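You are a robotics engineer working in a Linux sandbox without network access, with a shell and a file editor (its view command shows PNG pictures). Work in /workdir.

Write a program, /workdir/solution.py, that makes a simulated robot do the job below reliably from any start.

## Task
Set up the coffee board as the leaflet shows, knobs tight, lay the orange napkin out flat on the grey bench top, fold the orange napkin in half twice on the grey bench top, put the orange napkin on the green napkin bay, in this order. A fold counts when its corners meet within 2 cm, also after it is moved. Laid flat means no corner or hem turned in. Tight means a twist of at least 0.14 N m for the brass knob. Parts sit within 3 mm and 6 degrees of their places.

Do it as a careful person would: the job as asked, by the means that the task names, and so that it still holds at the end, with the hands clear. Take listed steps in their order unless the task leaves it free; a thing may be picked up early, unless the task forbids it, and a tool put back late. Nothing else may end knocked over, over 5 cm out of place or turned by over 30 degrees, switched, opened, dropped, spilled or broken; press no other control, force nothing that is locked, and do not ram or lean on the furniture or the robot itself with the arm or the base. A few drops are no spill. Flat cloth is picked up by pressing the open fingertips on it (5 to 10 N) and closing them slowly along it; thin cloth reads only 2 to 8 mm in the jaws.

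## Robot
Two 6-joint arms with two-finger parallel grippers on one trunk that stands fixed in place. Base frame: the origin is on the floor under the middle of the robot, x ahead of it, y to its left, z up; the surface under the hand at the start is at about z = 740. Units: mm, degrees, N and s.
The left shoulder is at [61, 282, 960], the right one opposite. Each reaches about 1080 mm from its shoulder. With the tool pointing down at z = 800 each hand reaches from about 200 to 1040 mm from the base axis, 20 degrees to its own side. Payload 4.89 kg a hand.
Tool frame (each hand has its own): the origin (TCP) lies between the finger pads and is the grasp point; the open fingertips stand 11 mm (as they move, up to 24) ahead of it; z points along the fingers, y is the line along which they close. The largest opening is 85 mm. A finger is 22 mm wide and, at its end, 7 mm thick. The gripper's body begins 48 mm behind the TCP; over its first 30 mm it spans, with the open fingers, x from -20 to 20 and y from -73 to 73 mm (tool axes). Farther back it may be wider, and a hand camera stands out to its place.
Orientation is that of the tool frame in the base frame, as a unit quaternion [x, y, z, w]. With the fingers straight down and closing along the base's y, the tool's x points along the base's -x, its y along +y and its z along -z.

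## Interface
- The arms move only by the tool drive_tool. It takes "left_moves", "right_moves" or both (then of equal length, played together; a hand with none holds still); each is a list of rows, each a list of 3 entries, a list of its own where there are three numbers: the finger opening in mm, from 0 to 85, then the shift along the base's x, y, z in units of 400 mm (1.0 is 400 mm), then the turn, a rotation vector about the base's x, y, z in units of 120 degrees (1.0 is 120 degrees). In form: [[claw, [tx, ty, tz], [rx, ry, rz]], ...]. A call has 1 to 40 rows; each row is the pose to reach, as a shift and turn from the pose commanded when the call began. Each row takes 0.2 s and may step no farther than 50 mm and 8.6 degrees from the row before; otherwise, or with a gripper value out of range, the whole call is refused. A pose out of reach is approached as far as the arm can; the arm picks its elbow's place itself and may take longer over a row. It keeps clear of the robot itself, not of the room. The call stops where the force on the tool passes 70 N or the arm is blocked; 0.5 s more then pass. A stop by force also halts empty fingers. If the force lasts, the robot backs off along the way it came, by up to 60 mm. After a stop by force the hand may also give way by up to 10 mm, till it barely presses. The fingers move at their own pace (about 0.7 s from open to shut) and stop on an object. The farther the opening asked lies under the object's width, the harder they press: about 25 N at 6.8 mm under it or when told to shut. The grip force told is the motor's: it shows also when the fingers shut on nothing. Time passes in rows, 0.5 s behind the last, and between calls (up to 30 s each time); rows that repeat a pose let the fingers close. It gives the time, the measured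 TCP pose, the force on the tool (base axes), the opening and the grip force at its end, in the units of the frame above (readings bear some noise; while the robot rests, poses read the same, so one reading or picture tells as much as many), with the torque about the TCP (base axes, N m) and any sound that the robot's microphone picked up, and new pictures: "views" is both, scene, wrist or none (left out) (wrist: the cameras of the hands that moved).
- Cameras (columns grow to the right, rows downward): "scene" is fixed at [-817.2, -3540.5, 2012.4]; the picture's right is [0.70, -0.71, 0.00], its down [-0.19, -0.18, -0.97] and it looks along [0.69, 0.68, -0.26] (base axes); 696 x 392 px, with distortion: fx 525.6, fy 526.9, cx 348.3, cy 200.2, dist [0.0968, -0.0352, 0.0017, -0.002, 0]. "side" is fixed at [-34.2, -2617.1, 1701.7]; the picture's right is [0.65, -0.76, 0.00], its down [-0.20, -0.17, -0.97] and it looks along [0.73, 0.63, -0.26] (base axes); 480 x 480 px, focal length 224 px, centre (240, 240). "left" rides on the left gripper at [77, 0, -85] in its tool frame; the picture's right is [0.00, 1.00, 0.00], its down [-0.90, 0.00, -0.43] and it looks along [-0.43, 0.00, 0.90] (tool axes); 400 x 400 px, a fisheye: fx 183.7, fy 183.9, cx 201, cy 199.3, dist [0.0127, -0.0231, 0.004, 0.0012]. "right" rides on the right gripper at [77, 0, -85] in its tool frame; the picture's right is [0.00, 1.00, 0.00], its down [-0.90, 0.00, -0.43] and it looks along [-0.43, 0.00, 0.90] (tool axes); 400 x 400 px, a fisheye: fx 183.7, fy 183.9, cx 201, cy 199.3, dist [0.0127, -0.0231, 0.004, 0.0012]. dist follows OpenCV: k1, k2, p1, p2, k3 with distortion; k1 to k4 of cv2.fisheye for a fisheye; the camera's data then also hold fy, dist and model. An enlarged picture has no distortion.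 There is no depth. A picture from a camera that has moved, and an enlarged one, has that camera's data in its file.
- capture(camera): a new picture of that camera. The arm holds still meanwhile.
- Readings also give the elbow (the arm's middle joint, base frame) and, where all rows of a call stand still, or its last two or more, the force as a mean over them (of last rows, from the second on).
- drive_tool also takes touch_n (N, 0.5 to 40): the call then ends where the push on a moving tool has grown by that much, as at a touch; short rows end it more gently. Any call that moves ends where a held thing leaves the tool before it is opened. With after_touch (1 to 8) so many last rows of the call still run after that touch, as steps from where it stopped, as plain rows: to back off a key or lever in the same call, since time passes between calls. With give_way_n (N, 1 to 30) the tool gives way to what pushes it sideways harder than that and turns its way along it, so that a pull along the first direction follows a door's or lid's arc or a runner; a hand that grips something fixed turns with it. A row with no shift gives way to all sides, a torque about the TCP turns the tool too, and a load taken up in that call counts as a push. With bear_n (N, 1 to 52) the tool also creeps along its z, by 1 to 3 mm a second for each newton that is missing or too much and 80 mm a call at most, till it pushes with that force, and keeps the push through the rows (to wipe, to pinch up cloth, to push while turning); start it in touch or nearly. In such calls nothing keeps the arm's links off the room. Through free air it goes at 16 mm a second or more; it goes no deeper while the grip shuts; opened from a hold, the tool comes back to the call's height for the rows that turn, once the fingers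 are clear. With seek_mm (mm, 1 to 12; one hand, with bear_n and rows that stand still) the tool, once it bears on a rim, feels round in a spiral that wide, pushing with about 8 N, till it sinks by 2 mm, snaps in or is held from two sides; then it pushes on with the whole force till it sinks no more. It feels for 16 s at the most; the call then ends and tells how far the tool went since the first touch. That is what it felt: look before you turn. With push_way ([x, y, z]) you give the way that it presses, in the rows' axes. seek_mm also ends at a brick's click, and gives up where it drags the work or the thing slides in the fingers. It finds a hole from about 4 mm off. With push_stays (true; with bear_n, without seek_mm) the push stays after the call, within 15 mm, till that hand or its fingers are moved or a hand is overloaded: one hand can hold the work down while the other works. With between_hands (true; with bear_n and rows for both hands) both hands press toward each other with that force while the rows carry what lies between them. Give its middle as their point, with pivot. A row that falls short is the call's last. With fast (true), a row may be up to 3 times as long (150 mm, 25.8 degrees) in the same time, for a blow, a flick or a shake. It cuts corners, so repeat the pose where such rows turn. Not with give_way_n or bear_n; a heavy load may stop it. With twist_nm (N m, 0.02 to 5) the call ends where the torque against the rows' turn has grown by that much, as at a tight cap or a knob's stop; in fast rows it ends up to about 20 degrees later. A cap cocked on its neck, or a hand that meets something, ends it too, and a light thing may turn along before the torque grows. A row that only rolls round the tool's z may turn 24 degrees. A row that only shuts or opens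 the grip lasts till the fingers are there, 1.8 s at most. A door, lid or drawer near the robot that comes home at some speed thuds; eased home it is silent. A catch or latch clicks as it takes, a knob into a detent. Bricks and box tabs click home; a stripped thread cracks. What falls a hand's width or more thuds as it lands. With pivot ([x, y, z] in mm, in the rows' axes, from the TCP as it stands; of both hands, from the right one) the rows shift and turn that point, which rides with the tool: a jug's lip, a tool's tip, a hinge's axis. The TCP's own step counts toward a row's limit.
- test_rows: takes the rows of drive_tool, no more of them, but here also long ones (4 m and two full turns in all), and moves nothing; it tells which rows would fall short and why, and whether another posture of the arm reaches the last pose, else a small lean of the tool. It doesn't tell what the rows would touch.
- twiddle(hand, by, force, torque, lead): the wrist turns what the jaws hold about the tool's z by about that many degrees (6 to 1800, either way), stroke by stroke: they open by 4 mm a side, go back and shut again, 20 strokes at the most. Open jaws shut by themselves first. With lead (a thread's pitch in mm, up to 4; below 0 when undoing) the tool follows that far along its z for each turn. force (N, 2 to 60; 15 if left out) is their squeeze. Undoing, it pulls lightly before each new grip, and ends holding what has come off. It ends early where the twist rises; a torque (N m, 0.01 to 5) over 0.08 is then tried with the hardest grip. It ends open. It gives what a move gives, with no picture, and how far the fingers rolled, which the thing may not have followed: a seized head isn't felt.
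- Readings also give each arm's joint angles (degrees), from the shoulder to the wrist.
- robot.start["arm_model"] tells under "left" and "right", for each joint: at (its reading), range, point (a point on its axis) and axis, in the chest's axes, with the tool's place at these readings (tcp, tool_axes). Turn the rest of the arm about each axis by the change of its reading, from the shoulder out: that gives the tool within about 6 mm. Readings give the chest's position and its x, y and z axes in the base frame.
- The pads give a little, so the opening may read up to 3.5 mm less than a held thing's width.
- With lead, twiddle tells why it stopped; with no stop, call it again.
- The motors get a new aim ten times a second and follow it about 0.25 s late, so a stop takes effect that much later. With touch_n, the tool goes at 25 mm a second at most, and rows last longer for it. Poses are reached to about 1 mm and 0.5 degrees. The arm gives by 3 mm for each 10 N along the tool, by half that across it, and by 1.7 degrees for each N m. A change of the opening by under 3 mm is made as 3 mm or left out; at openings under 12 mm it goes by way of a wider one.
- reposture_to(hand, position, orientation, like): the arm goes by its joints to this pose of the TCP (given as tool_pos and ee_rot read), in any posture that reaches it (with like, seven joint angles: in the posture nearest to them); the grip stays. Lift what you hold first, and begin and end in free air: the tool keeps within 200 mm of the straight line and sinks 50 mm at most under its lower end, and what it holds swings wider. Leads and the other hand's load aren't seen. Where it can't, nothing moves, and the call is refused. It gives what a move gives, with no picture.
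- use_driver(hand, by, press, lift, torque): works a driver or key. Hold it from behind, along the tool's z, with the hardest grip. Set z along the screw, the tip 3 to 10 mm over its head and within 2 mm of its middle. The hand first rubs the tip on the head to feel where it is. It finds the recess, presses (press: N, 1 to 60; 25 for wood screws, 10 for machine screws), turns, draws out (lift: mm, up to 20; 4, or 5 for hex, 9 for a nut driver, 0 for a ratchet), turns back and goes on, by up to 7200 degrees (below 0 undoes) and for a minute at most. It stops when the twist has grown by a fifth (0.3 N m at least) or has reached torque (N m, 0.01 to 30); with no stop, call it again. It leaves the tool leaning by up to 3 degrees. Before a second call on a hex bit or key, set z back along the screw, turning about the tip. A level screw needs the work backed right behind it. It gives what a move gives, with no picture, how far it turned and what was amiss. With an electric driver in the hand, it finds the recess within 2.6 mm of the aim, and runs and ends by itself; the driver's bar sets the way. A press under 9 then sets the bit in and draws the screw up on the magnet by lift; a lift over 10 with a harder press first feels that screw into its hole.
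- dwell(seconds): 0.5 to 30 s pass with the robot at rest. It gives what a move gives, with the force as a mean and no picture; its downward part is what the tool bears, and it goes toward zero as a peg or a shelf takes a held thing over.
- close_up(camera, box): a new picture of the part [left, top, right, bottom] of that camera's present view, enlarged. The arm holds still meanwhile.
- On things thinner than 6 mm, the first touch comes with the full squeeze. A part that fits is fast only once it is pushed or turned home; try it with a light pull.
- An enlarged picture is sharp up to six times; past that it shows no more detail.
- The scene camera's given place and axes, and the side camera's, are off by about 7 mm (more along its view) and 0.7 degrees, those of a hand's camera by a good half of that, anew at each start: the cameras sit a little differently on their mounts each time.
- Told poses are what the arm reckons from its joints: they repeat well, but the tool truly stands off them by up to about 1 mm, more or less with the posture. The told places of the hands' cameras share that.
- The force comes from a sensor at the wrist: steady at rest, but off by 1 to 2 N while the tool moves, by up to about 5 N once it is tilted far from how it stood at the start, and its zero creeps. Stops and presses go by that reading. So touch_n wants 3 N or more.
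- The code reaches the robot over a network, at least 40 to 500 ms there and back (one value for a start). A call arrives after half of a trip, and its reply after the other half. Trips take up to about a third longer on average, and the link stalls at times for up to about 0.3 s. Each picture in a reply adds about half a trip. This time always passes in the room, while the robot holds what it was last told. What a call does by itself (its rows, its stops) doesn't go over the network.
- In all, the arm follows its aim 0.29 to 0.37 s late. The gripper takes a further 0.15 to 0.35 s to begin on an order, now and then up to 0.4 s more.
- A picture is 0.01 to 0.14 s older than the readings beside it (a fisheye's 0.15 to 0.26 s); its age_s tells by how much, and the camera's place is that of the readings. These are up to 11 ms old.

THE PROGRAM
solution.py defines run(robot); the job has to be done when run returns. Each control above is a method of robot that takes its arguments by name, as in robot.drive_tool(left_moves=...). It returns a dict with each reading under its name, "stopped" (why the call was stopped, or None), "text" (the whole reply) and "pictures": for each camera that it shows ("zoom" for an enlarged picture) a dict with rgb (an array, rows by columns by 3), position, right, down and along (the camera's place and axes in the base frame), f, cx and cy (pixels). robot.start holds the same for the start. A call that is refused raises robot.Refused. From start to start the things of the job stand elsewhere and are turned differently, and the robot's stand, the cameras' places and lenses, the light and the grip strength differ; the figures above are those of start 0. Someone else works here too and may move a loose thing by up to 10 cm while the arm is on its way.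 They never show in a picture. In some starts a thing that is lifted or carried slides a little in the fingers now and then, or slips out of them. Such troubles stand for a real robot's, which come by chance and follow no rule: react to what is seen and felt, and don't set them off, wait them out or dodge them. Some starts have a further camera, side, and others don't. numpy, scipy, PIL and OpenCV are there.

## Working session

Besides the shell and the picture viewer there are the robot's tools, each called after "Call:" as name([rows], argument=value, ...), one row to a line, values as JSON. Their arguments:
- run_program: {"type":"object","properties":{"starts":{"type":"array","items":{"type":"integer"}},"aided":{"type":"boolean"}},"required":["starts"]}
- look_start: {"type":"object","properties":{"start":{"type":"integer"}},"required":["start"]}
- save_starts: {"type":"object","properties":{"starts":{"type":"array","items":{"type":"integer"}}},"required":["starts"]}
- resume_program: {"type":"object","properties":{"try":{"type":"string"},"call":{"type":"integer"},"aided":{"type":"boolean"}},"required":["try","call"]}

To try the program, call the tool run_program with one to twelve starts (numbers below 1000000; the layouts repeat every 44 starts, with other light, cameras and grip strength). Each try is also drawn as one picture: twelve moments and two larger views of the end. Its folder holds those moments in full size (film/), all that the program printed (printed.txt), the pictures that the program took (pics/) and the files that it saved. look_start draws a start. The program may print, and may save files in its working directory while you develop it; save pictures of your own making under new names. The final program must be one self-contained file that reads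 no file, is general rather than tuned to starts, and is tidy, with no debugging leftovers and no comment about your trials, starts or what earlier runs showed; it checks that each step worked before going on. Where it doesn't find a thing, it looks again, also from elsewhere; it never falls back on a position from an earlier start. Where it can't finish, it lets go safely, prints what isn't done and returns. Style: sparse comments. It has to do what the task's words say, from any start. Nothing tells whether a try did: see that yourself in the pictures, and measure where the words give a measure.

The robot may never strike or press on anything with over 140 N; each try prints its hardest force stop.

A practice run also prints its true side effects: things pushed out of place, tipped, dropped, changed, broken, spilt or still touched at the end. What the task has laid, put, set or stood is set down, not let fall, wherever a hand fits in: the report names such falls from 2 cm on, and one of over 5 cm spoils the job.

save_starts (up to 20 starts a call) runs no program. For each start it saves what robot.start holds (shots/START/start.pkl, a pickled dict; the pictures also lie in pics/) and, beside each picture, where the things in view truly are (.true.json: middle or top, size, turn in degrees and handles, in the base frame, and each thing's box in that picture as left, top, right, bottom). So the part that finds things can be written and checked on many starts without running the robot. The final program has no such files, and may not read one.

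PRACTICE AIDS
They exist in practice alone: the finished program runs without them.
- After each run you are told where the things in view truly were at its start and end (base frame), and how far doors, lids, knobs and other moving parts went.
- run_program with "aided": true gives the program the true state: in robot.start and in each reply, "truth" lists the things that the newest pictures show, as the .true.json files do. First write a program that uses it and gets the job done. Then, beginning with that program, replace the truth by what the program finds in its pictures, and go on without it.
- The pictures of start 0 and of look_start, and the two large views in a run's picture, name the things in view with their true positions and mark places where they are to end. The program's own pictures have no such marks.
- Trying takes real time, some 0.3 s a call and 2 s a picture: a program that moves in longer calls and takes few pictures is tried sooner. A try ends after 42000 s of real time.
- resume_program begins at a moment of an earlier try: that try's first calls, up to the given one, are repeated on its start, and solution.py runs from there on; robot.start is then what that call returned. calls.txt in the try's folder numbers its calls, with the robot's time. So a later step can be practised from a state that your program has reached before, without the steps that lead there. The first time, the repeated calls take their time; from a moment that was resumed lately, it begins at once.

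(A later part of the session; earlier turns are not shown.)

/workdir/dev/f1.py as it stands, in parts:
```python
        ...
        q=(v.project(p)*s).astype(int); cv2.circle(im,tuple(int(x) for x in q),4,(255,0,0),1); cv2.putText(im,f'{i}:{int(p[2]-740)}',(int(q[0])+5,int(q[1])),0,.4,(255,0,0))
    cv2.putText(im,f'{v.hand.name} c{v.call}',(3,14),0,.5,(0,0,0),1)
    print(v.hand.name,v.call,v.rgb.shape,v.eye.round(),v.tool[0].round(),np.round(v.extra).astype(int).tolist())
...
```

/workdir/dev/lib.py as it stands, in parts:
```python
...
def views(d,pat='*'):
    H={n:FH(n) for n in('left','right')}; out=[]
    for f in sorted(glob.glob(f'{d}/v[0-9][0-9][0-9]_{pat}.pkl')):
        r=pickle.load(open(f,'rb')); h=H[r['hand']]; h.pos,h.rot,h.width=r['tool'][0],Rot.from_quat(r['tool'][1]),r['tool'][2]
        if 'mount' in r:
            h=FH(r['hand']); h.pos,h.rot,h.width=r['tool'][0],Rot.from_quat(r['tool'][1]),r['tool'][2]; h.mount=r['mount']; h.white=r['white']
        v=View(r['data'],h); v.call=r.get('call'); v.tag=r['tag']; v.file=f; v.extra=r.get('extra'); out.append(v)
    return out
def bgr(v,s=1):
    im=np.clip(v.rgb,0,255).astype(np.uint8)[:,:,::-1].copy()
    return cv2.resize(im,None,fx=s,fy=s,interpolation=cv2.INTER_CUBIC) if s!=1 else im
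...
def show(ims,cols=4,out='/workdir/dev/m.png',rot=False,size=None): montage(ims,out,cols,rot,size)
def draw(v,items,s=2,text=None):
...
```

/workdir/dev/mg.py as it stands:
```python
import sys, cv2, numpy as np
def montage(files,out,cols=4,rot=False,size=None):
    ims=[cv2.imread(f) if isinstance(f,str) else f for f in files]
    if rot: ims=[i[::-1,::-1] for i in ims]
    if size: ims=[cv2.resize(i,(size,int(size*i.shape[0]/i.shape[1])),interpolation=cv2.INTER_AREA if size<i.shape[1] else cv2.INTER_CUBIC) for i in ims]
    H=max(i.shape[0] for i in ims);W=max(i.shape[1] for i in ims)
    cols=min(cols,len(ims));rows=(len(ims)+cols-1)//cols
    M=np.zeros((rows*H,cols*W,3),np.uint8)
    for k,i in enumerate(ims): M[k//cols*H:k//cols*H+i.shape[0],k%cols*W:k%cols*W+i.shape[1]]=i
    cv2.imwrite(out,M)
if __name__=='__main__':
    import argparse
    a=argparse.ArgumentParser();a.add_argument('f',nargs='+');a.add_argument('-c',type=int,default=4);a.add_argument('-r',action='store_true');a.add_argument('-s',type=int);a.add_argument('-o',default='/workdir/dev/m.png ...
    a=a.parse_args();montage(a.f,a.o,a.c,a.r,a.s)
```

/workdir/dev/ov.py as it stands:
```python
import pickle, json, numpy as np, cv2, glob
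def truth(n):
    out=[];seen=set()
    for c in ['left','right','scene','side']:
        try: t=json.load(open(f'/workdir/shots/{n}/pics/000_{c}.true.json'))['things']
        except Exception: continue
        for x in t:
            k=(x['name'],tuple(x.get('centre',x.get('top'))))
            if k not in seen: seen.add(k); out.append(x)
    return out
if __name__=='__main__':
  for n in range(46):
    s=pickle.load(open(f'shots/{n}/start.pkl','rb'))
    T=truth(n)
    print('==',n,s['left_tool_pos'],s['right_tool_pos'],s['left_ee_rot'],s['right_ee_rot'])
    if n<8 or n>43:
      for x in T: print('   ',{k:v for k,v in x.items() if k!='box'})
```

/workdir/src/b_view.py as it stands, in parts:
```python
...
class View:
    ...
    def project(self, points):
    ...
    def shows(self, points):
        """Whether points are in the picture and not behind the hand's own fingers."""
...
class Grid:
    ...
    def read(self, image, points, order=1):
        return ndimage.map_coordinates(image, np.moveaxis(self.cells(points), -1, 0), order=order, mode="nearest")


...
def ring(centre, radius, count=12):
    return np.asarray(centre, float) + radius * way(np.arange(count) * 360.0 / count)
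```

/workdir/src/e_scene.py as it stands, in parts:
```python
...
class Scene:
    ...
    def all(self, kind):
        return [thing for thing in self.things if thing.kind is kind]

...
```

```bash
cd /workdir && cat src/i_napkin.py
```

```text
# ---------------------------------------------------------------- laying the napkin flat

def workplace(scene):
    """The middle of the bare bench beside the board, where both hands reach."""
    return np.array([scene.front + 165, scene.one(BOARD).place.pos[1] - 390, BENCH])


def nip(sheet, index, other, hand):
    """Point and yaw for a pinch with one finger on this tip of the outline and one as near as may be on the hem."""
    line = sheet.outline
    inward = unit(sum(unit(line[(index + by) % len(line)] - line[index]) for by in (-12, -7, 7, 12)))
    outer = line[index] + 11 * inward
    turns = np.arange(-75, 76, 5.0)
    bearings = heading(line[other] - line[index]) + turns
    firm = np.min([sheet.depth(outer + by * way(bearings)) for by in (25, 47)], 0)
    cramped = np.maximum(84 + 23.5 * np.cos(np.radians(turns)) - norm(line[other] - line[index]) / 2, 0)
    bearing = bearings[(np.minimum(firm, 9) - np.abs(turns) / 12 - cramped / 2).argmax()]
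    return outer + 23.5 * way(bearing), wrap(bearing + 90 * hand.side)


def choose_hem(sheet, tried, chance):
    """The two tips of the outline that most likely end one hem, the left one first."""
    line, (index, angles), options = sheet.outline, sheet.tips(), []
    for (a, angle_a), (b, angle_b) in itertools.permutations(zip(index, angles), 2):
        steps, chord = (b - a) % len(line), norm(line[a] - line[b])
        length = norm(np.diff(line[np.linspace(a, a + steps, 9).astype(int) % len(line)], axis=0)).sum()
        between = angles[((index - a) % len(line) > 0) & ((index - a) % len(line) < steps)]
        cost = (max(angle_a - 95, 0) + max(angle_b - 95, 0)) / 25 + np.maximum(135 - between, 0).sum() / 30
        cost += max(length - 285, 0) / 25 + max(255 - length, 0) / 60 + (length - chord) / 50
        cost += 1.5 * all(norm(tried - line[k]).min() < 55 for k in (a, b)) + max(205 - chord, 0) / 12
        cost += np.interp(sheet.share, (0.4, 0.8), (0.2, 4)) * (abs(line[a, 1] - line[b, 1]) < 0.43 * chord)
        options.append((cost + chance.uniform(0, 0.4), *sorted((a, b), key=lambda k: -line[k, 1])))
    if not options:
        raise Trouble("the napkin shows no corners")
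    log('  hem', [(round(float(c), 1), line[a, :2].astype(int).tolist(), line[b, :2].astype(int).tolist()) for c, a, b in sorted(options)[:2]])  #dev
    return min(options)[1:]


def roomy(scene, pins, opening):
    """Whether both hands can stand upright on these points together."""
    poses = {hand: (fingertips(point, 4), (yaw, 0)) for hand, (point, yaw) in pins.items()}
    return hands_apart(poses, opening) > 0 and all(
        hand.reaches(pos + 60 * UP, turn) and pos[0] > scene.front + 14 and scene.crowding(body(hand, pos, turn, opening)) < 0.9
        for hand, (pos, turn) in poses.items())


def farthest(scene, ys, height):
    """How far ahead both hands can hold the napkin at this height."""
    x = scene.front + 295
    while not all(hand.reaches(fingertips((x, y), height), (0, 0)) for hand, y in zip(scene.bot.hands, ys)) and x > 600:
        x -= 5
    return x


def lay_out(scene, sheet, tried, chance):
    """Lifts the napkin by two of its tips, draws it tight and lays it down trailing; tells where the tips now lie."""
    bot, front = scene.bot, scene.front
    ends = choose_hem(sheet, tried, chance)
    nips = {hand: nip(sheet, end, other, hand) for hand, end, other in zip(bot.hands, ends, ends[::-1])}
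    left, right = sheet.outline[list(ends)]
    facing = heading(left - right) - 90
    ahead = (sheet.middle - left) @ way(facing) > 0
    sketch(scene, sheet, 'round', [point for point, _ in nips.values()])  #dev
    if abs(facing) > 65 or not roomy(scene, nips, 40):
        goal = workplace(scene)
        squared = {hand: (goal + spin(-facing).apply(point - sheet.middle), yaw - facing) for hand, (point, yaw) in nips.items()}
        if norm(goal - sheet.middle) < 120 and not roomy(scene, squared, 44):
            hand = bot.hands[sheet.angles(24)[list(ends)].argmin()]
            pinch(scene, {hand: nips[hand]}, 40)
            put_down(scene)
            return np.zeros((1, 3))
        slide(scene, sheet, sheet.middle, goal, -facing)
        return goal + spin(-facing).apply(tried - sheet.middle)
    pinch(scene, nips, 40)
    for hand in [hand for hand in bot.hands if not has_cloth(hand)]:
        point, yaw = nips[hand]
        point = point + 8 * unit(sheet.middle - point)
        if hands_apart({hand: (fingertips(point), (yaw, 0)), hand.other: (hand.other.pos, hand.other.turn)}, 28) > 0:
            pinch(scene, {hand: (point, yaw)}, 56)
    check_cloth(bot.hands)
    held(scene, 'pinched')  #dev
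    middle, left_y = (bot.left.pos + bot.right.pos) / 2, workplace(scene)[1] + 100
    apart = norm((bot.left.pos - bot.right.pos)[:2])
    y = left_y - max(apart / 2, 130)
    carry(bot, [(min(middle[0], front + 200), min(middle[1], y), 150), (front + 150, y, 310)])
    apart += tauten(bot, 360 - apart)
    check_cloth(bot.hands)
    y, ys = left_y - apart / 2, (left_y, left_y - apart)
    if ahead:
        x = farthest(scene, ys, 255)
        carry(bot, [(x - 30, y, 300), (x, y, 255), (x, y, 255), (front + 40, y, 3)], step=25)
    else:
        x = farthest(scene, ys, 3)
        carry(bot, [(front - 40, y, 310), (front - 40, y, 130), (front + 50, y, 50), (x - 50, y, 20), (x, y, 3)], step=30)
    held(scene, 'laid')  #dev
    claws = [0] * 3 + [12] * 2 + list(range(16, 41, 4)) + [40] * 2
    bear({hand: [(claw, way(hand.turn[0] + 90 * hand.side) * claw / 2, 0) for claw in claws] for hand in bot.hands}, 4)
    lift_off(bot.hands)
    scene.napkin = at((workplace(scene)[0], y), BENCH)
    return np.array([at(hand.pos + [0, 15 * hand.side, 0], BENCH) for hand in bot.hands])


def stretch(scene, sheet, corners, turn=False):
    """Draws a diagonal out, which takes out ripples and skew; if asked, then turns the napkin clockwise by a quarter."""
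    pairs = corners[[0, 2]], corners[[1, 3]]
    ends = np.array([at(end, BENCH) for end in (pairs[0] if turn else min(pairs, key=lambda pair: norm(pair[0] - pair[1])))])
    middle, points = ends.mean(0), ends + 22 * unit(sheet.middle - ends)
    gain = unit(ends - ends[::-1]) * np.clip((SIDE * 2 ** 0.5 - norm(ends[0] - ends[1])) / 2, 4, 28)
    angle, shift = (-90 - sheet.place.yaw, workplace(scene) - [0, 15, 0] - middle) if turn else (0.0, np.zeros(3))
    steps = [(s, 0.0) for s in ramp(norm(gain[0]) / 4)[:-2]] + [(1.0, s) for s in ramp(24)[3:] if turn or s == 1]
    paths = [[middle + s * shift + spin(s * angle).apply(point + drawn * own - middle) for drawn, s in steps]
             for point, own in zip(points, gain)]
    turns = [s * angle for _, s in steps]
    if abs(sheet.place.yaw) < 25 and all(roomy(scene, {hand: (path[k], turns[k] - angle / 2) for hand, path in zip(scene.bot.hands, paths)}, 16)
                                         for k in range(0, len(steps), 4)):
        pull(scene, paths, turns)
        scene.napkin = middle + shift
        return True
    slide(scene, sheet, sheet.middle, workplace(scene) - [0, 15, 0], -sheet.place.yaw)
    return False


def look_on_bench(scene, reach=240):
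    """Looks at the napkin, after drawing it back if it hangs over the bench's edge."""
    for _ in range(4):
        sheet = look(scene, reach)
        if not sheet.overhangs:
            break
        slide(scene, sheet, sheet.middle, sheet.middle + [65, 0, 0])
    return sheet


def faults(sheet, corners):
    """By how many mm the hems and corners, and the diagonals, fall short of a flat napkin's."""
    sides, diagonals = norm((corners - np.roll(corners, 1, 0))[:, :2]), norm((corners[:2] - corners[2:])[:, :2])
    log('   est', sides.round(), diagonals.round(), sheet.chamfers().round())  #dev
    return max(260 - sides.min(), sheet.chamfers().max() - 7.5, 200 * (0.95 - sheet.share)), 368 - diagonals.min()


def flatten(scene):
    """Lays the napkin out until it shows four corners, then stretches it and wipes out one hem after another."""
    tried, chance = np.zeros((1, 3)), np.random.default_rng(int(scene.bot.now["time"]))
    touches, stalls, turned = 0, 0, False
    for attempt in range(70):
        try:
            sheet = look_on_bench(scene)
            side, angle = sheet.squareness()
            sketch(scene, sheet, 'look')  #dev
            if sheet.share > 0.68 and side > 190 and angle < 150:
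                corners = sheet.corners()
                tucked, skewed = np.array(faults(sheet, corners)) > max(attempt - 32, 0) / 4
                if not tucked and not skewed:
                    return
                if touches < 12 and (touches or sheet.share > 0.84 or stalls > 1):
                    if turned and tucked and abs(sheet.place.yaw) < 15:
                        wipe_hem(scene, sheet)
                        turned = False
                    else:
                        turned = stretch(scene, sheet, corners, tucked and touches > 0)
                    touches, tried = touches + 1, np.zeros((1, 3))
                    continue
                stalls += 1
            touches, turned, tried = 0, False, lay_out(scene, sheet, tried, chance)
        except Trouble as trouble:
            log(' trouble', trouble)  #dev
            put_down(scene)
    raise Lost("the napkin would not lie flat")


def put_down(scene):
    """Lays whatever of the napkin one hand still holds out lengthwise, and gets the hands clear."""
    holding = [hand for hand in scene.bot.hands if has_cloth(hand)][-1:]
    for hand in [hand for hand in scene.bot.hands if hand not in holding]:
        hand.go((None, None, max(hand.claw, 30)), (None,), (None,), (None,))
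        below = hand.pos[0] < scene.front + 20 and hand.pos[2] < BENCH + 60
        back = hand.pos + ([-15, 60 * hand.side, 0] if below else [0, 25 * hand.side, 0] - hand.rot.apply(50 * UP))
        hand.go((back,), (at(back, max(back[2], 900)),), (at(back, max(back[2], 960)), (0, 0, 0)), step=25)
    for hand in holding:
        scene.napkin = workplace(scene)
        hand.go((at(hand.pos, max(hand.pos[2], 900)), (0, 0, 0)))
        hand.go((within_reach(hand, fingertips(hand.pos, 400), (0, 0)),))
        park(scene, hand.other)
        hand.go(*[(within_reach(hand, fingertips(scene.napkin + [x, y * hand.side, 0], height), (0, 0)),)
                  for x, y, height in ((-115, -150, 400), (-115, -150, 345), (110, 100, 12))],
                (None, None, 30), (None,), (None,), (None,), step=35)
        hand.go((hand.pos + 100 * UP,), step=20)


# ---------------------------------------------------------------- folding and stowing it

def folding_line(scene):
    """The y at which the napkin can be folded without the left arm coming near the coffee things."""
    left, board = scene.bot.left, scene.one(BOARD).place.pos[1]
    for y in np.arange(board - 480, board - 601, -10):
        pos, turn, _ = sidelong(left, (scene.front + 185, y + 110), 17, 1)
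        if min(arm_room(scene, left, pos - frame(*turn).apply(back * UP), turn) for back in (0, 50)) > 8:
            break
    return y


def has_folds(sheet, count):
    """Whether the outline is that of a napkin neatly folded so many times."""
    sizes = np.sort(sheet.size) - [(SIDE, SIDE), (SIDE / 2, SIDE), (SIDE / 2, SIDE / 2)][count]
    return (np.abs(sizes) < 18).all() and sheet.share * SIDE ** 2 > 0.84 * sheet.size.prod()


def offer(scene, sheet, folds, hems, y):
    """Turns the loose corners the given way and slides the near ones over the bench's edge; tells where all four lie."""
    for attempt in range(5):
        scene.hems = hems + sheet.place.yaw + 90 * round((scene.hems - hems - sheet.place.yaw) / 90) if folds else sheet.place.yaw
        turn = wrap(hems - scene.hems)
        depth = sheet.size[round((turn + sheet.place.yaw) / 90) % 2]
        goal = at((scene.front + 28 + depth / 2, y), BENCH)
        if abs(turn) < 3 + attempt and (np.abs(goal - sheet.place.pos) < (30, 15, 1)).all():
            break
        slide(scene, sheet, sheet.place.pos, goal, turn)
        sheet = look_on_bench(scene, (240, 200, 160)[folds])
        sketch(scene, sheet, 'lined')  #dev
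        if not has_folds(sheet, folds):
            raise Trouble("the napkin lost its shape on the way")
    corners = sheet.corners()
    shift = [scene.front - 18 - corners[[0] if folds == 2 else [0, 3], 0].mean(), 0, 0]
    slide(scene, sheet, sheet.place.pos, sheet.place.pos + shift, -np.clip(sheet.place.yaw, -4, 4))
    corners = sheet.place.pos + shift + spin(-np.clip(sheet.place.yaw, -4, 4)).apply(corners - sheet.place.pos)
    judge(scene, 'edge', corners)  #dev
    return corners


def far_corners(scene, expected):
    """Where the far corners lie, as seen by the hands that hold the near ones."""
    area = np.concatenate([ring(corner, 70, 8) for corner in expected])
    sheet = Sheet(scene, [close_up(hand, area) for hand in scene.bot.hands], expected.mean(0), 230)
    corners = np.array([sheet.corner(guess, outward) for guess, outward in zip(expected, unit(QUARTERS[1:3]))])
    sketch(scene, sheet, 'far', corners)  #dev
    judge(scene, 'expected', expected)  #dev
    judge(scene, 'far', corners)  #dev
    return corners


def fold(scene, sheet, folds):
    """Takes the near corners by their faces and turns them over onto the far ones."""
    hands = scene.bot.hands
    corners = offer(scene, sheet, folds, 90 * folds, folding_line(scene) + 64 * folds)
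    near, far = corners[[0, 3]], corners[[1, 2]]
    tips = np.array(list(scoop(scene, dict(zip(hands, near)), 26 - 2 * folds).values()))
    held(scene, 'scooped')  #dev
    beyond = (near - tips) * [-1, 1, 0] + [4 + 3 * folds, -6 * folds, 0]
    tips[:, 1] -= np.array([1.5, -1.5]) * (1 + folds)

    def swing(spots, stops, step=25):
        move({hand: [sidelong(hand, spot + [x, 0, 0], height, flip) for x, height, flip in stops] + [(None,)]
              for hand, spot in zip(hands, spots)}, step=step)
        check_cloth(hands)

    def landing(far):
        spots = far - beyond
        spots[:, 1] -= np.array([0.5, -0.5]) * max((spots - tips)[0, 1] - (spots - tips)[1, 1] - 4, 0)
        return spots * [1, 1, 0]

    swing(tips, [(0, 40, 0.08), (2, 90, 0.25), (2, 130, 0.44)])
    far = np.array([at(corner, BENCH) for corner in far]) - [58 + 18 * folds, 0, 0]
    swing(landing(far), [(-95, 118, 0.61), (-65, 100, 0.72)], 16)
    far = far_corners(scene, far)
    spots = landing(far)
    swing(spots, [(-45, 82, 0.78), (-12, 40, 0.94), (-3, 24, 1), (0, 17, 1)], 16)
    held(scene, 'placed')  #dev
    move({hand: [sidelong(hand, spot, 17, 1, 18)] * 4 for hand, spot in zip(hands, spots)})
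    draw_back(hands)
    scene.napkin, scene.hems = at(far.mean(0) - [65, 0, 0], BENCH), 45.0 * folds
    held(scene, 'free')  #dev


def hanging(point, rise, reach=168.0):
    """The stop that holds the folded napkin's diagonal at this rise over the point that its closed corner lies on."""
    diagonal = way(-45)
    rot = Rot.from_rotvec(np.cross(UP, diagonal) * np.interp(rise, (5, 90), (45, 88)), degrees=True) * frame(-76, 90, -90)
    fingers = rot.apply(UP)
    turn = (heading(fingers), np.degrees(np.arccos(-fingers[2])))
    roll = heading((frame(*turn).inv() * rot).apply([1, 0, 0]))
    pad = point + reach * (UP * np.sin(np.radians(rise)) - diagonal * np.cos(np.radians(rise))) + 14 * way(-135)
    return pad - tip(0) * fingers, (*turn, wrap(roll + 90) - 90)


def stow(scene, sheet):
    """Carries the folded napkin by its four loose corners and lays it in the bay."""
    hand, board = scene.bot.left, scene.one(BOARD)
    corners = offer(scene, sheet, 2, 135, workplace(scene)[1])
    length = norm((corners[0] - corners[2])[:2])
    scoop(scene, {hand: corners[0]}, 28)
    held(scene, 'scooped')  #dev
    start, reach = at(corners[0] + length * way(-45), BENCH), length - 24
    end = board.place.world(BAY) + length / 2 * way(-45) + [10, -12, 0]
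    over = at((scene.front + 70, end[1]), BENCH + 90)
    move({hand: [hanging(start, rise, reach) for rise in (10, 25, 45, 65, 80)] + [hanging(start + 80 * UP, 80, reach)]}, step=22)
    check_cloth([hand])
    held(scene, 'hanging')  #dev
    move({hand: [hanging(point, 80, reach) for point in (over, end + 80 * UP, end + 20 * UP)] + [(None,)] * 3}, step=35)
    check_cloth([hand])
    move({hand: [hanging(end + drag * way(-45), rise, reach) for rise, drag in ((72, 12), (55, 12), (38, 9), (20, 5), (5, 0))]
          + [(None,)]}, step=14)
    held(scene, 'placed')  #dev
    move({hand: [(hand.pos + 7 * UP, None, 20)] + [(None,)] * 3})
    draw_back([hand])
    held(scene, 'free')  #dev


def look_in_bay(scene):
    hand, board = scene.bot.left, scene.one(BOARD)
    look_over(scene, hand, board.place.world(BAY), z=1000)
    sheet = Sheet(scene, [close_up(hand, ring(board.place.world(BAY), 135))], board.place.world(BAY), 140, board)
    sketch(scene, sheet, 'bay')  #dev
    log('  bay', board.place.local(sheet.place.pos) - BAY, sheet.overhangs)  #dev
    return sheet


def press_corners(scene, sheet):
    """Presses the loose corners down, which curl up where the pads held them."""
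    hand, outward = scene.bot.left, way(135 + sheet.place.yaw)
    touch_down(scene, {hand: (sheet.outline[(sheet.outline @ outward).argmax()] - 22 * outward, -45)}, 16, level=12)
    bear({hand: [(16, np.zeros(3), 0)] * 4}, 5)
    lift_off([hand])
    held(scene, 'pressed')  #dev


def lies_in_bay(scene, sheet):
    return has_folds(sheet, 2) and norm((scene.one(BOARD).place.local(sheet.place.pos) - BAY)[:2]) < 22


def fetch_back(scene, sheet):
    """Takes a napkin that lies badly in the bay back to the bench."""
    hand, bay = scene.bot.left, scene.one(BOARD).place.world(BAY)
    spots = sheet.grid.points(BENCH)[sheet.mask]
    spot = spots[(np.minimum(sheet.depth(spots), 32) - norm(spots - bay - [0, 30, 0]) / 4).argmax()]
    pinch(scene, {hand: (spot, 0)}, 56, 16)
    put_down(scene)


def fold_and_stow(scene):
    """Each step begins with a look; a napkin that has lost its shape is laid flat anew."""
    scene.napkin, folds = scene.cloth.mean(0) if len(scene.cloth) else workplace(scene), None
    for _ in range(18):
        try:
            if folds == 3:
                folds, sheet = None, look_in_bay(scene)
                if lies_in_bay(scene, sheet):
                    press_corners(scene, sheet)
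                    sheet = look_in_bay(scene)
                if lies_in_bay(scene, sheet):
                    return
                fetch_back(scene, sheet)
            if folds is None:
                flatten(scene)
                log('FLAT', scene.bot.now['time'])  #dev
                folds = 0
            sheet = look_on_bench(scene, (240, 200, 160)[folds])
            sketch(scene, sheet, f'folds {folds}')  #dev
            if not has_folds(sheet, folds):
                folds = None
                continue
            if folds == 2:
                stow(scene, sheet)
            else:
                fold(scene, sheet, folds)
            folds += 1
        except Trouble as trouble:
            log(' trouble', trouble)  #dev
            put_down(scene)
    raise Lost("the napkin could not be folded neatly")
```

```bash
cd /workdir && ls runs/059_start63 | head -20; ls runs/059_start63 | wc -l; grep -n -i "filter\|trouble\|route" runs/059_start63/log.txt | head -50; cat runs/059_start63/printed.txt | tail -5; ls runs/059_start63/*.txt
```

```text
calls.txt
film
film.png
log.txt
pics
printed.txt
solution.py
trace.txt
v001_scan.pkl
v002_board.pkl
v003_leaflet.pkl
v004_cal.pkl
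v005_cal.pkl
v006_cal.pkl
v007_cal.pkl
v008_cal.pkl
v009_cal.pkl
v010_scan.pkl
v011_bridge.pkl
v012_filter.pkl
119
6:   check filter [517.59 275.21 740.  ] 0.0 0.94 0.98
40:route post right [-78.98  15.  ] [ 1.33 15.  ]  [740.72 205.4  748.  ]
52:route post right [10.67  0.  ] [1.33 0.  ]  [743.4   90.43 748.  ]
73:route mug left [51.25  0.  ] [56.33  0.  ]  [742.06 147.91 748.  ]
86:route bridge left [89.98  0.  ] [-88.67   0.  ]  [742.06 147.91 858.  ]
97:route knob right [-30.   0.] [1.33 0.  ] relay [ 789.5 -100.   740. ]
103:route knob left [1.64 0.  ] [46.33  0.  ]  [740.72 205.4  874.4 ]
118:route knob right [0. 0.] [46.33  0.  ]  [743.4   90.43 874.4 ]
133:route dripper left [0. 0.] [1.33 0.  ]  [742.06 147.91 856.5 ]
145:route filter left [0. 0.] [-58.67   0.  ]  [742.06 147.91 876.  ]
146:   check filter [525.46 283.2  740.  ] 0.0 0.17 0.0
147:refind filter
148:   check filter [550.88 310.04 740.  ] 0.0 0.25 0.62
149:   check filter [562.07 293.5  740.  ] 0.0 0.2 0.5
150:missing ['filter']
151:TROUBLE Lost('the filter is not to be found upright on the bench')
Not done: setting up the coffee board; laying the napkin flat, folding it and putting it on its bay (the filter is not to be found upright on the bench).
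runs/059_start63/calls.txt
runs/059_start63/log.txt
runs/059_start63/printed.txt
runs/059_start63/trace.txt
```

```bash
cd /workdir && ls runs/059_start63/v*filter* runs/059_start63/v*scan*; ls runs/059_start26/v*scan* runs/059_start32/v*scan*; ls runs/058_start8/ | head -80
```

```text
runs/059_start63/v001_scan.pkl
runs/059_start63/v010_scan.pkl
runs/059_start63/v012_filter.pkl
runs/059_start63/v021_scan.pkl
runs/059_start63/v029_scan.pkl
runs/059_start63/v041_scan.pkl
runs/059_start63/v045_scan.pkl
runs/059_start63/v048_scan.pkl
runs/059_start63/v049_scan.pkl
runs/059_start63/v052_scan.pkl
runs/059_start63/v054_scan.pkl
runs/059_start63/v096_filter.pkl
runs/059_start63/v097_scan.pkl
runs/059_start63/v098_scan.pkl
runs/059_start63/v099_scan.pkl
runs/059_start63/v100_filter.pkl
runs/059_start63/v101_scan.pkl
runs/059_start63/v102_scan.pkl
runs/059_start63/v103_scan.pkl
runs/059_start63/v104_scan.pkl
runs/059_start63/v105_scan.pkl
runs/059_start63/v106_filter.pkl
runs/059_start63/v107_scan.pkl
runs/059_start63/v108_scan.pkl
runs/059_start63/v109_scan.pkl
runs/059_start63/v110_scan.pkl
runs/059_start63/v111_scan.pkl
runs/059_start26/v001_scan.pkl
runs/059_start26/v010_scan.pkl
runs/059_start26/v019_scan.pkl
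runs/059_start26/v026_scan.pkl
runs/059_start26/v032_scan.pkl
runs/059_start26/v044_scan.pkl
runs/059_start26/v047_scan.pkl
runs/059_start26/v050_scan.pkl
runs/059_start26/v053_scan.pkl
runs/059_start26/v054_scan.pkl
runs/059_start26/v057_scan.pkl
runs/059_start26/v059_scan.pkl
runs/059_start26/v062_scan.pkl
runs/059_start26/v065_scan.pkl
runs/059_start26/v066_scan.pkl
runs/059_start26/v069_scan.pkl
runs/059_start26/v072_scan.pkl
runs/059_start26/v075_scan.pkl
runs/059_start32/v001_scan.pkl
runs/059_start32/v010_scan.pkl
runs/059_start32/v021_scan.pkl
runs/059_start32/v027_scan.pkl
runs/059_start32/v033_scan.pkl
runs/059_start32/v056_scan.pkl
runs/059_start32/v068_scan.pkl
runs/059_start32/v075_scan.pkl
calls.txt
film.png
log.txt
printed.txt
solution.py
trace.txt
v001_scan.pkl
v002_board.pkl
v003_leaflet.pkl
v004_cal.pkl
v005_cal.pkl
v006_cal.pkl
v007_cal.pkl
v008_cal.pkl
v009_cal.pkl
v010_scan.pkl
v011_bridge.pkl
v012_filter.pkl
v013_mug.pkl
v014_glass.pkl
v015_dripper.pkl
v016_lid.pkl
v017_milk_pot.pkl
v018_milk_pot.pkl
v019_sugar_pot.pkl
v020_scan.pkl
v021_dripper.pkl
v022_dripper.pkl
v023_milk_pot.pkl
v024_milk_pot.pkl
v025_cal.pkl
v026_cal.pkl
v027_cal.pkl
v028_cal.pkl
v029_cal.pkl
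v030_scan.pkl
v031_post_holder.pkl
v032_knob.pkl
v033_knob.pkl
v034_post.pkl
v035_post.pkl
v036_scan.pkl
v037_post.pkl
v038_held_post.pkl
v039_board.pkl
v040_board.pkl
v041_post.pkl
v042_post.pkl
v043_held_post.pkl
v044_board.pkl
v045_board.pkl
v046_post.pkl
v047_mug.pkl
v048_held_mug.pkl
v049_board.pkl
v050_board.pkl
v051_mug.pkl
v052_mug.pkl
v053_mug.pkl
v054_mug.pkl
v055_held_mug.pkl
v056_board.pkl
v057_board.pkl
v058_mug.pkl
v059_bridge.pkl
v060_held_bridge.pkl
v061_board.pkl
v062_board.pkl
v063_bridge.pkl
v064_knob.pkl
v065_knob.pkl
v066_scan.pkl
v067_knob.pkl
v068_knob.pkl
v069_held_knob.pkl
v070_knob.pkl
v071_held_knob.pkl
v072_board.pkl
v073_guide.pkl
v074_board.pkl
```

```bash
cd /workdir && cat > dev/u1.py <<'E'
exec(open('/workdir/dev/lib.py').read())
ims=[]
for d,pats in (('059_start63',['v010','v012','v096','v097','v098','v100']),('059_start26',['v050','v051','v053']),('059_start32',['v056','v057','v068'])):
    for v in views('runs/'+d):
        if os.path.basename(v.file)[:4] in pats:
            ims.append(draw(v,[],1,d[-2:]+' '+os.path.basename(v.file)))
show(ims,4,size=400)
E
python3 dev/u1.py; sed -n 60,80p runs/059_start26/log.txt; grep -n "trouble\|route knob\|refind" runs/059_start32/log.txt | cut -c1-330 | head -12
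```

```text
   check mug [638.64 548.89 740.  ] -62.0 0.18 0.38
   handle 340.0 0.13 0.08
   check mug [641.35 591.99 740.  ] -24.4 0.25 0.38
   handle 152.0 0.08 0.01
   check mug [545.71 511.4  740.  ] 152.8 0.08 0.23
   handle 294.0 0.11 0.09
   check mug [655.26 553.73 740.  ] -66.5 0.2 0.31
   handle 296.0 0.15 0.11
   check mug [643.69 560.07 740.  ] -63.9 0.19 0.46
   handle 332.0 0.12 0.07
   check mug [587.99 607.65 740.  ] -31.7 0.19 0.23
   handle 356.0 0.1 0.08
   check mug [543.73  32.77 740.  ] 1.7 0.16 0.45
   handle 188.0 0.08 0.07
   check mug [634.73  33.25 740.  ] -169.6 0.13 0.08
   handle 226.0 0.12 0.11
   check mug [653.36 493.08 740.  ] -135.6 0.33 0.23
   handle 236.0 0.1 0.05
   check mug [661.38 476.65 740.  ] -119.5 0.21 0.46
   handle 354.0 0.07 0.05
   check mug [644.52 560.37 740.  ] -2.5 0.29 0.08
75: trouble a move was stopped: stopped in row 1 (left hand): the held thing left the tool; the commanded pose is now the measured one 60.0 [771.3 -55.5 795.9] [{'name': 'stand bridge', 'centre': [773.0, -57.0, 745.0], 'size': [140.0, 68.0, 10.0], 'yaw': -120.0, 'tilt': 0, 'foot_top_z': [740.0, 750.0]}]
87:route knob right [0. 0.] [14.34  0.  ] relay [ 633. -260.  740.]
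89:refind knob
92:route knob right [ 0. 15.] [-0.66 15.  ] relay [753. -80. 740.]
98:route knob left [-1.04  0.  ] [-60.66   0.  ]  [765.75 205.82 874.4 ]
113:route knob right [0. 0.] [-0.66  0.  ]  [764.42  90.83 874.4 ]
117: trouble a move was stopped: stopped in row 4 (right hand): the held thing left the tool; the commanded pose is now the measured one 11.2 [ 662.9 -338.4  924.6] [{'name': 'brass knob', 'centre': [613.0, -313.0, 751.0], 'size': [22.0, 22.0, 17.0], 'yaw': 120.0, 'tilt': 88, 'foot_top_z': [737.0, 765.0]}, {'name': 'brass knob',
118:route knob right [15.  0.] [-0.66  0.  ]  [764.42  90.83 874.4 ]
120:refind knob
123:route knob right [0. 0.] [-0.66  0.  ]  [764.42  90.83 874.4 ]
126:route knob right [0. 0.] [-0.66  0.  ]  [764.42  90.83 874.4 ]
130:route knob right [0. 0.] [-0.66  0.  ]  [764.42  90.83 874.4 ]
```

View /workdir/dev/m.png

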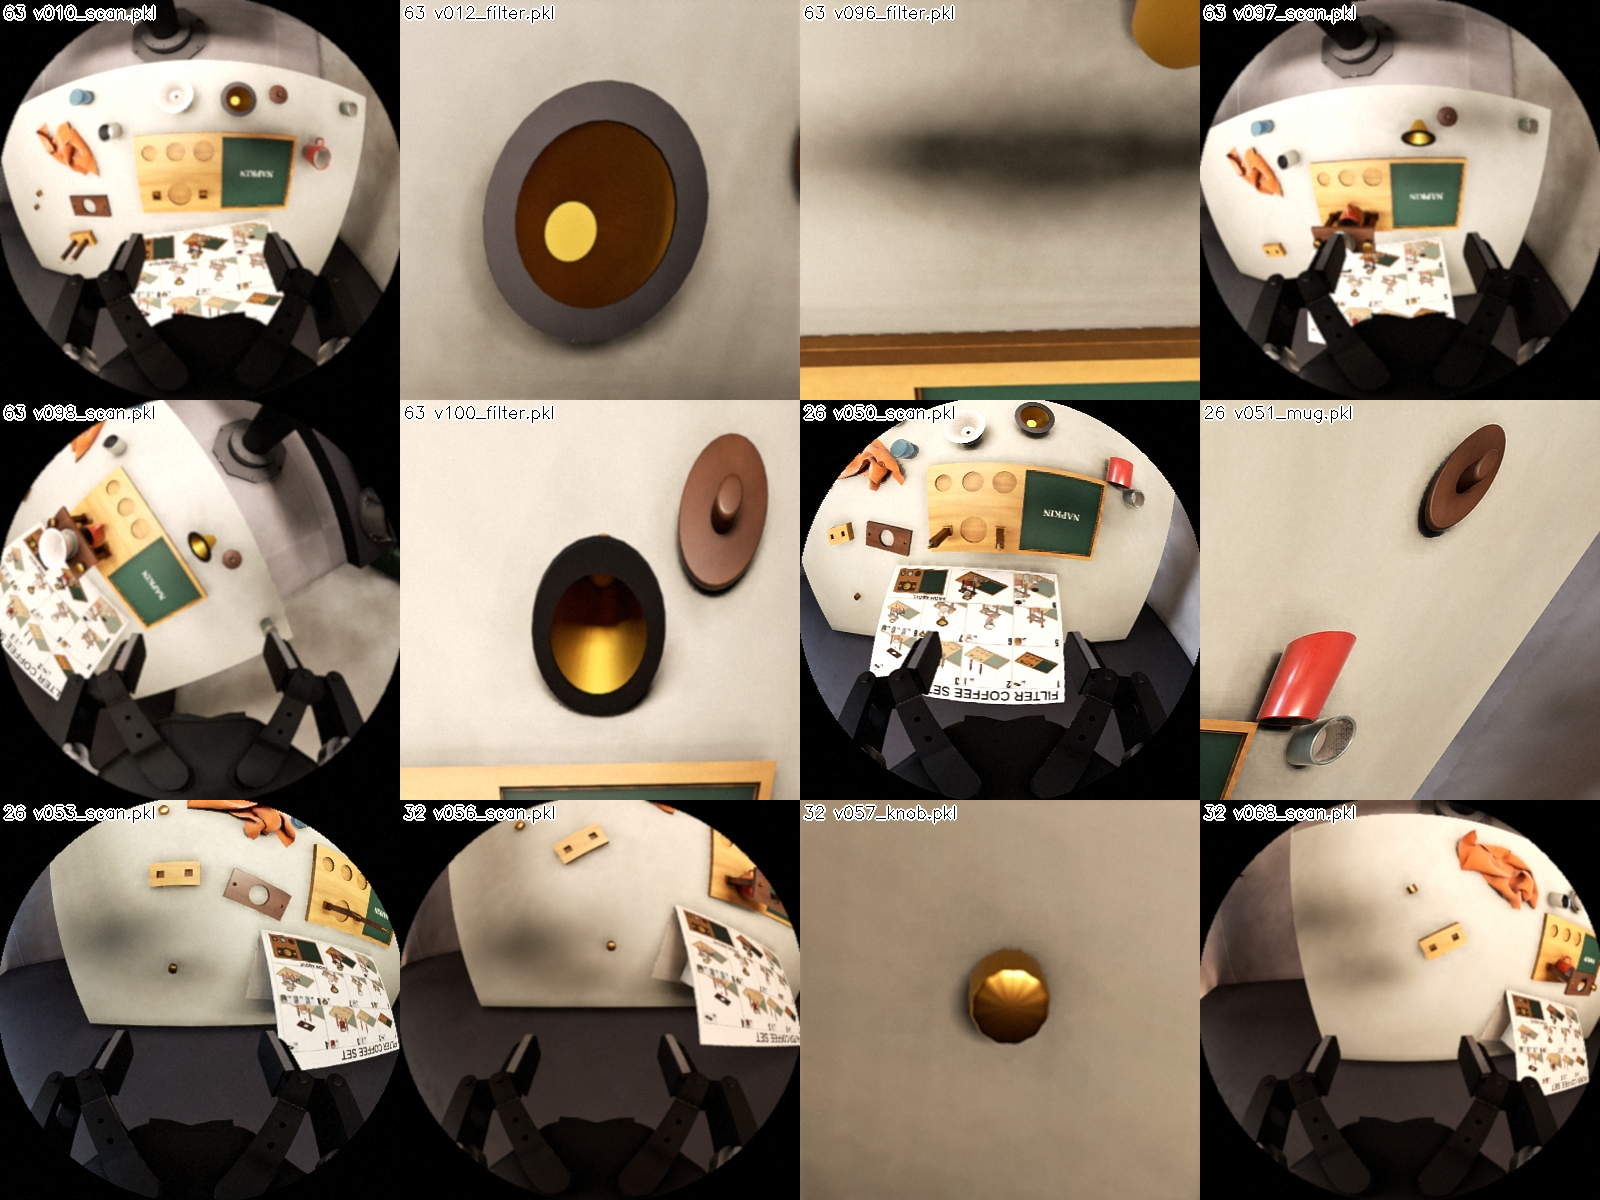

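```bash
cd /workdir && cat > dev/u1.py <<'E'
exec(open('/workdir/dev/lib.py').read())
ims=[]
p=np.array([520,290,760.])
for v in views('runs/059_start63'):
    if v.shows(p[None]).all():
        px=v.project(ring(p,90)); lo=np.clip(px.min(0),0,399).astype(int); hi=np.clip(px.max(0),0,399).astype(int)
        im=cv2.resize(bgr(v)[lo[1]:hi[1]+1,lo[0]:hi[0]+1],(200,200))
        cv2.putText(im,os.path.basename(v.file)[:4]+f' c{v.call}',(3,15),0,.5,(255,0,0),1); ims.append(im)
show(ims,8,size=200)
E
python3 dev/u1.py; ls runs/059_start63/film; sed -n 1,60p runs/059_start63/log.txt | cut -c1-150 | grep -v "check"
```

```text
00_0s.png
01_31s.png
02_74s.png
03_99s.png
04_132s.png
05_190s.png
06_237s.png
07_328s.png
08_408s.png
09_590s.png
10_881s.png
11_929s.png
missing []
calibrated left [-2.59 -2.87 -5.75  0.04  0.16  0.12] [692.18 238.47 740.  ] -88.77 [0.97 0.96 1.   0.93 0.96 0.94]
   handle 262.0 0.23 0.06
calibrated right [ 0.54 -2.4   3.14 -0.21 -0.31 -0.3 ] [691.92 239.27 740.  ] -88.67 [0.99 0.95 0.99 0.96 0.95]
missing []
route post right [-78.98  15.  ] [ 1.33 15.  ]  [740.72 205.4  748.  ]
 seen post [ 899.92 -171.36  746.  ] moved [ 0.66 -0.23  0.  ] [err [-0.1, 0.6, 0.0] yaw -0.3 truetilt 0]
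 gripped post 13.9 [ 0.57 -0.51 -0.18] [-0.9  0.1  1.2] 16.0
 held post 13.9 change [-0.51  0.42 -0.16] [-0.14  0.47 -0.03] 0.84 [err [-1.0, 1.3, 0.3] yaw -0.0 truetilt 0]
 board [0.43 0.25 0.17] -0.04 0.07 0.95
 down post [ 0.35 -0.2  -0.03] [0.6 0.9 0.3] [err [-0.5, 1.4, -0.0] yaw -0.1 truetilt 0]
 hemmed [-1.7   3.22  0.11]
 in post 0 (0, 0, 0)
 board [0.25 0.83 0.16] 0.0 0.07 0.96
 after post [-0.34  0.07  0.  ] 0.02 [err [-0.0, 1.2, 0.0] yaw 0.3 truetilt 0]
route post right [10.67  0.  ] [1.33 0.  ]  [743.4   90.43 748.  ]
 seen post [ 909.19 -226.25  746.  ] moved [-1.42  0.25  0.  ] [err [-0.8, 0.7, 0.0] yaw 0.0 truetilt 0]
 gripped post 13.9 [0.28 0.53 0.19] [0.  0.  0.8] 15.7
 held post 13.9 change [-1.56  0.37 -0.1 ] [-0.29  1.04  0.  ] 0.81 [err [-3.6, 1.3, -0.1] yaw 0.4 truetilt 0]
 board [-0.22  0.87  0.09] 0.1 0.07 0.9
 down post [ 0.49 -0.32 18.47] [-0.1  0.   0.9] [err [-1.1, 1.1, -0.5] yaw 0.5 truetilt 2]
 down post [-0.64 -0.71 17.27] [-0.3 -0.3  0.2] [err [-2.0, 0.6, 0.3] yaw 0.4 truetilt 1]
 down post [ 0.37  0.19 18.57] [0.5 0.  0. ] [err [-1.4, 1.6, -0.4] yaw 0.4 truetilt 1]
```

View /workdir/dev/m.png

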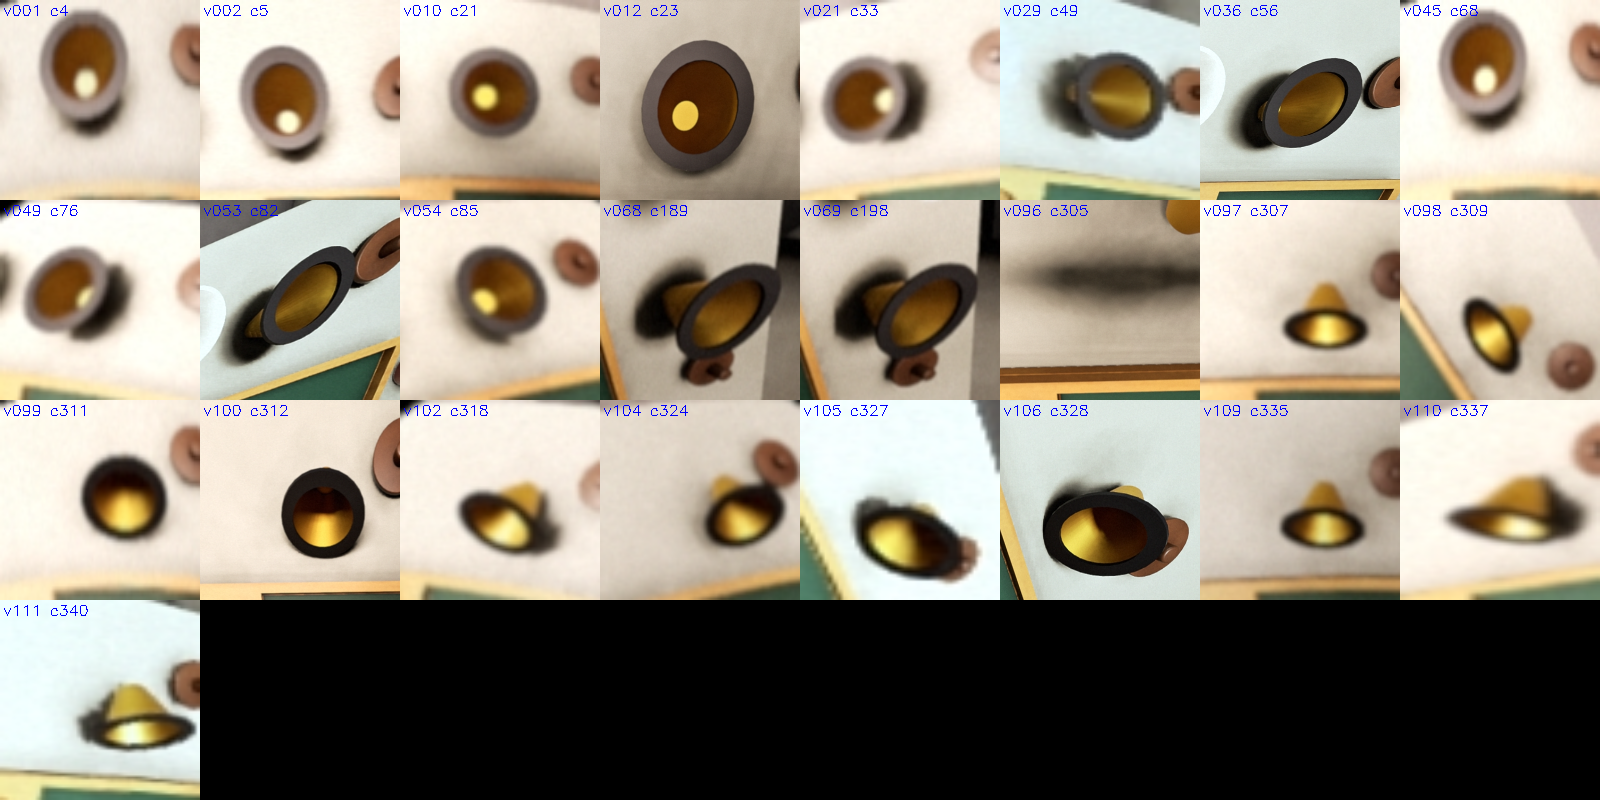

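```bash
cd /workdir && sed -n '280,306p' runs/059_start63/trace.txt | cut -c1-200; sed -n 133,146p runs/059_start63/log.txt | cut -c1-170; grep -c sound runs/059_start63/trace.txt; grep -n "thud" runs/059_start*/trace.txt | cut -c1-220; python3 dev/mg.py runs/059_start63/film/{08,09,10}*.png -c 3 -s 530
```

```text
280 t=795.9 rt=1045 drive_tool {} right [743.9, 90.3, 942.6] w=85.2 F=[-1.0, 0.4, 0.3]  ['head pan, tilt: [4.7, 47.2]']
281 t=795.9 rt=1046 close_up {'camera': 'right', 'box': [115, 25, 308, 218]}  
282 t=795.9 rt=1046 close_up {'camera': 'right', 'box': [180, 185, 222, 227]}  
283 t=801.1 rt=1050 drive_tool {} right [429.9, -469.8, 1009.9] w=85.2 F=[-0.6, 0.8, 1.0]  ['head pan, tilt: [4.7, 47.2]']
284 t=805.1 rt=1053 drive_tool {} left [510.5, 146.1, 849.4] w=85.2 F=[0.2, -0.6, -0.1]  ['head pan, tilt: [4.7, 47.2]']
285 t=805.1 rt=1053 close_up {'camera': 'left', 'box': [151, 157, 255, 260]}  
286 t=806.8 rt=1054 drive_tool {} left [512.2, 146.2, 827.5] w=85.2 F=[0.2, -0.7, -0.1]  ['head pan, tilt: [4.7, 47.2]']
287 t=808.6 rt=1056 drive_tool {'touch_n': 5.0} left [510.9, 146.1, 803.0] w=85.2 F=[0.5, -0.8, 0.6]  ['head pan, tilt: [4.7, 47.2]']
288 t=811.1 rt=1059 drive_tool {} left [510.9, 146.2, 803.2] w=70.4 F=[0.3, -0.8, 0.1]  ['head pan, tilt: [4.7, 47.2]']
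289 t=812.5 rt=1061 drive_tool {} left [510.6, 146.2, 830.9] w=70.4 F=[0.8, -0.6, -1.2]  ['head pan, tilt: [4.7, 47.2]']
290 t=815.5 rt=1065 drive_tool {} left [742.2, 147.6, 964.1] w=70.4 F=[0.2, -0.6, -1.2]  ['head pan, tilt: [4.7, 47.2]']
291 t=815.5 rt=1066 close_up {'camera': 'left', 'box': [139, 169, 270, 301]}  
292 t=815.5 rt=1067 close_up {'camera': 'left', 'box': [131, 69, 270, 208]}  
293 t=815.5 rt=1068 close_up {'camera': 'left', 'box': [125, 113, 279, 267]}  
294 t=818.0 rt=1070 drive_tool {} left [741.2, 146.6, 967.1] w=70.4 F=[0.2, -0.5, -0.8]  ['head pan, tilt: [4.7, 47.2]']
295 t=820.2 rt=1072 drive_tool {'touch_n': 5.0} left [741.8, 147.2, 935.6] w=70.4 F=[0.5, -1.1, -0.3]  ['head pan, tilt: [4.7, 47.2]']
296 t=821.4 rt=1074 drive_tool {} left [742.0, 146.2, 935.4] w=70.4 F=[0.4, -0.6, -0.5]  ['head pan, tilt: [4.7, 47.2]']
297 t=822.6 rt=1075 drive_tool {} left [741.9, 147.4, 936.1] w=70.4 F=[0.3, -0.6, -0.8]  ['head pan, tilt: [4.7, 47.2]']
298 t=823.8 rt=1076 drive_tool {} left [742.0, 146.3, 935.7] w=70.4 F=[0.0, -0.5, -1.0]  ['head pan, tilt: [4.7, 47.2]']
299 t=829.5 rt=1084 drive_tool {'touch_n': 3.5} left [741.9, 146.9, 919.6] w=70.4 F=[0.4, -0.5, 0.6] STOP:stopped in row 25 (left hand): the force on the tool changed by as much as was asked; the comm
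300 t=831.5 rt=1087 drive_tool {} left [741.9, 146.9, 919.7] w=85.2 F=[0.4, -0.4, 0.3]  ['head pan, tilt: [4.7, 47.2]']
301 t=833.6 rt=1089 drive_tool {} left [741.9, 147.0, 964.9] w=85.2 F=[0.7, -0.4, -0.3]  ['head pan, tilt: [4.7, 47.2]']
302 t=833.6 rt=1090 close_up {'camera': 'left', 'box': [133, 70, 271, 208]}  
303 t=833.6 rt=1091 close_up {'camera': 'left', 'box': [154, 159, 255, 260]}  
304 t=837.6 rt=1093 drive_tool {} left [517.0, 274.9, 832.3] w=85.2 F=[0.1, -0.5, 0.2]  ['head pan, tilt: [4.7, 47.2]']
305 t=837.6 rt=1094 close_up {'camera': 'left', 'box': [150, 158, 256, 264]}  
306 t=840.9 rt=1097 drive_tool {} left [578.1, 275.6, 1079.8] w=85.2 F=[0.3, -0.5, -0.5]  ['head pan, tilt: [4.7, 47.2]']
route dripper left [0. 0.] [1.33 0.  ]  [742.06 147.91 856.5 ]
   check dripper [511.48 145.98 740.  ] 0.0 0.94 0.58
 seen dripper [511.48 145.98 740.  ] moved [ 0.52 -0.18  0.  ] [err [-0.5, -0.0, 0.0] yaw 13.0 truetilt 0]
 gripped dripper 70.4 [-0.58  0.22 -0.12] [ 0.3 -0.8  0.1] 19.9
 held dripper 70.4 change [-0.49  0.36 -0.2 ] [0.08 0.17 0.  ] 0.82 [err [-0.5, 0.2, 0.7] yaw 13.9 truetilt 0]
 board [ 0.12 -0.12  0.36] -0.07 0.06 0.71
 guide [ 0.04 -0.59  0.  ] 0.57
 down dripper [ 0.38  0.27 -0.29] [ 0.4 -0.5  0.6] [err [-0.5, 0.4, 0.2] yaw 13.4 truetilt 0]
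 in dripper 0 (0, 0, 0)
 board [ 0.19 -0.01 -0.11] -0.08 0.02 0.69
   check dripper [742.35 147.27 856.5 ] -88.8 0.85 0.42
 after dripper [ 0.23 -0.56  0.  ] 0.0 [err [-0.9, 0.8, 0.5] yaw -76.8 truetilt 0]
route filter left [0. 0.] [-58.67   0.  ]  [742.06 147.91 876.  ]
   check filter [525.46 283.2  740.  ] 0.0 0.17 0.0
0
```

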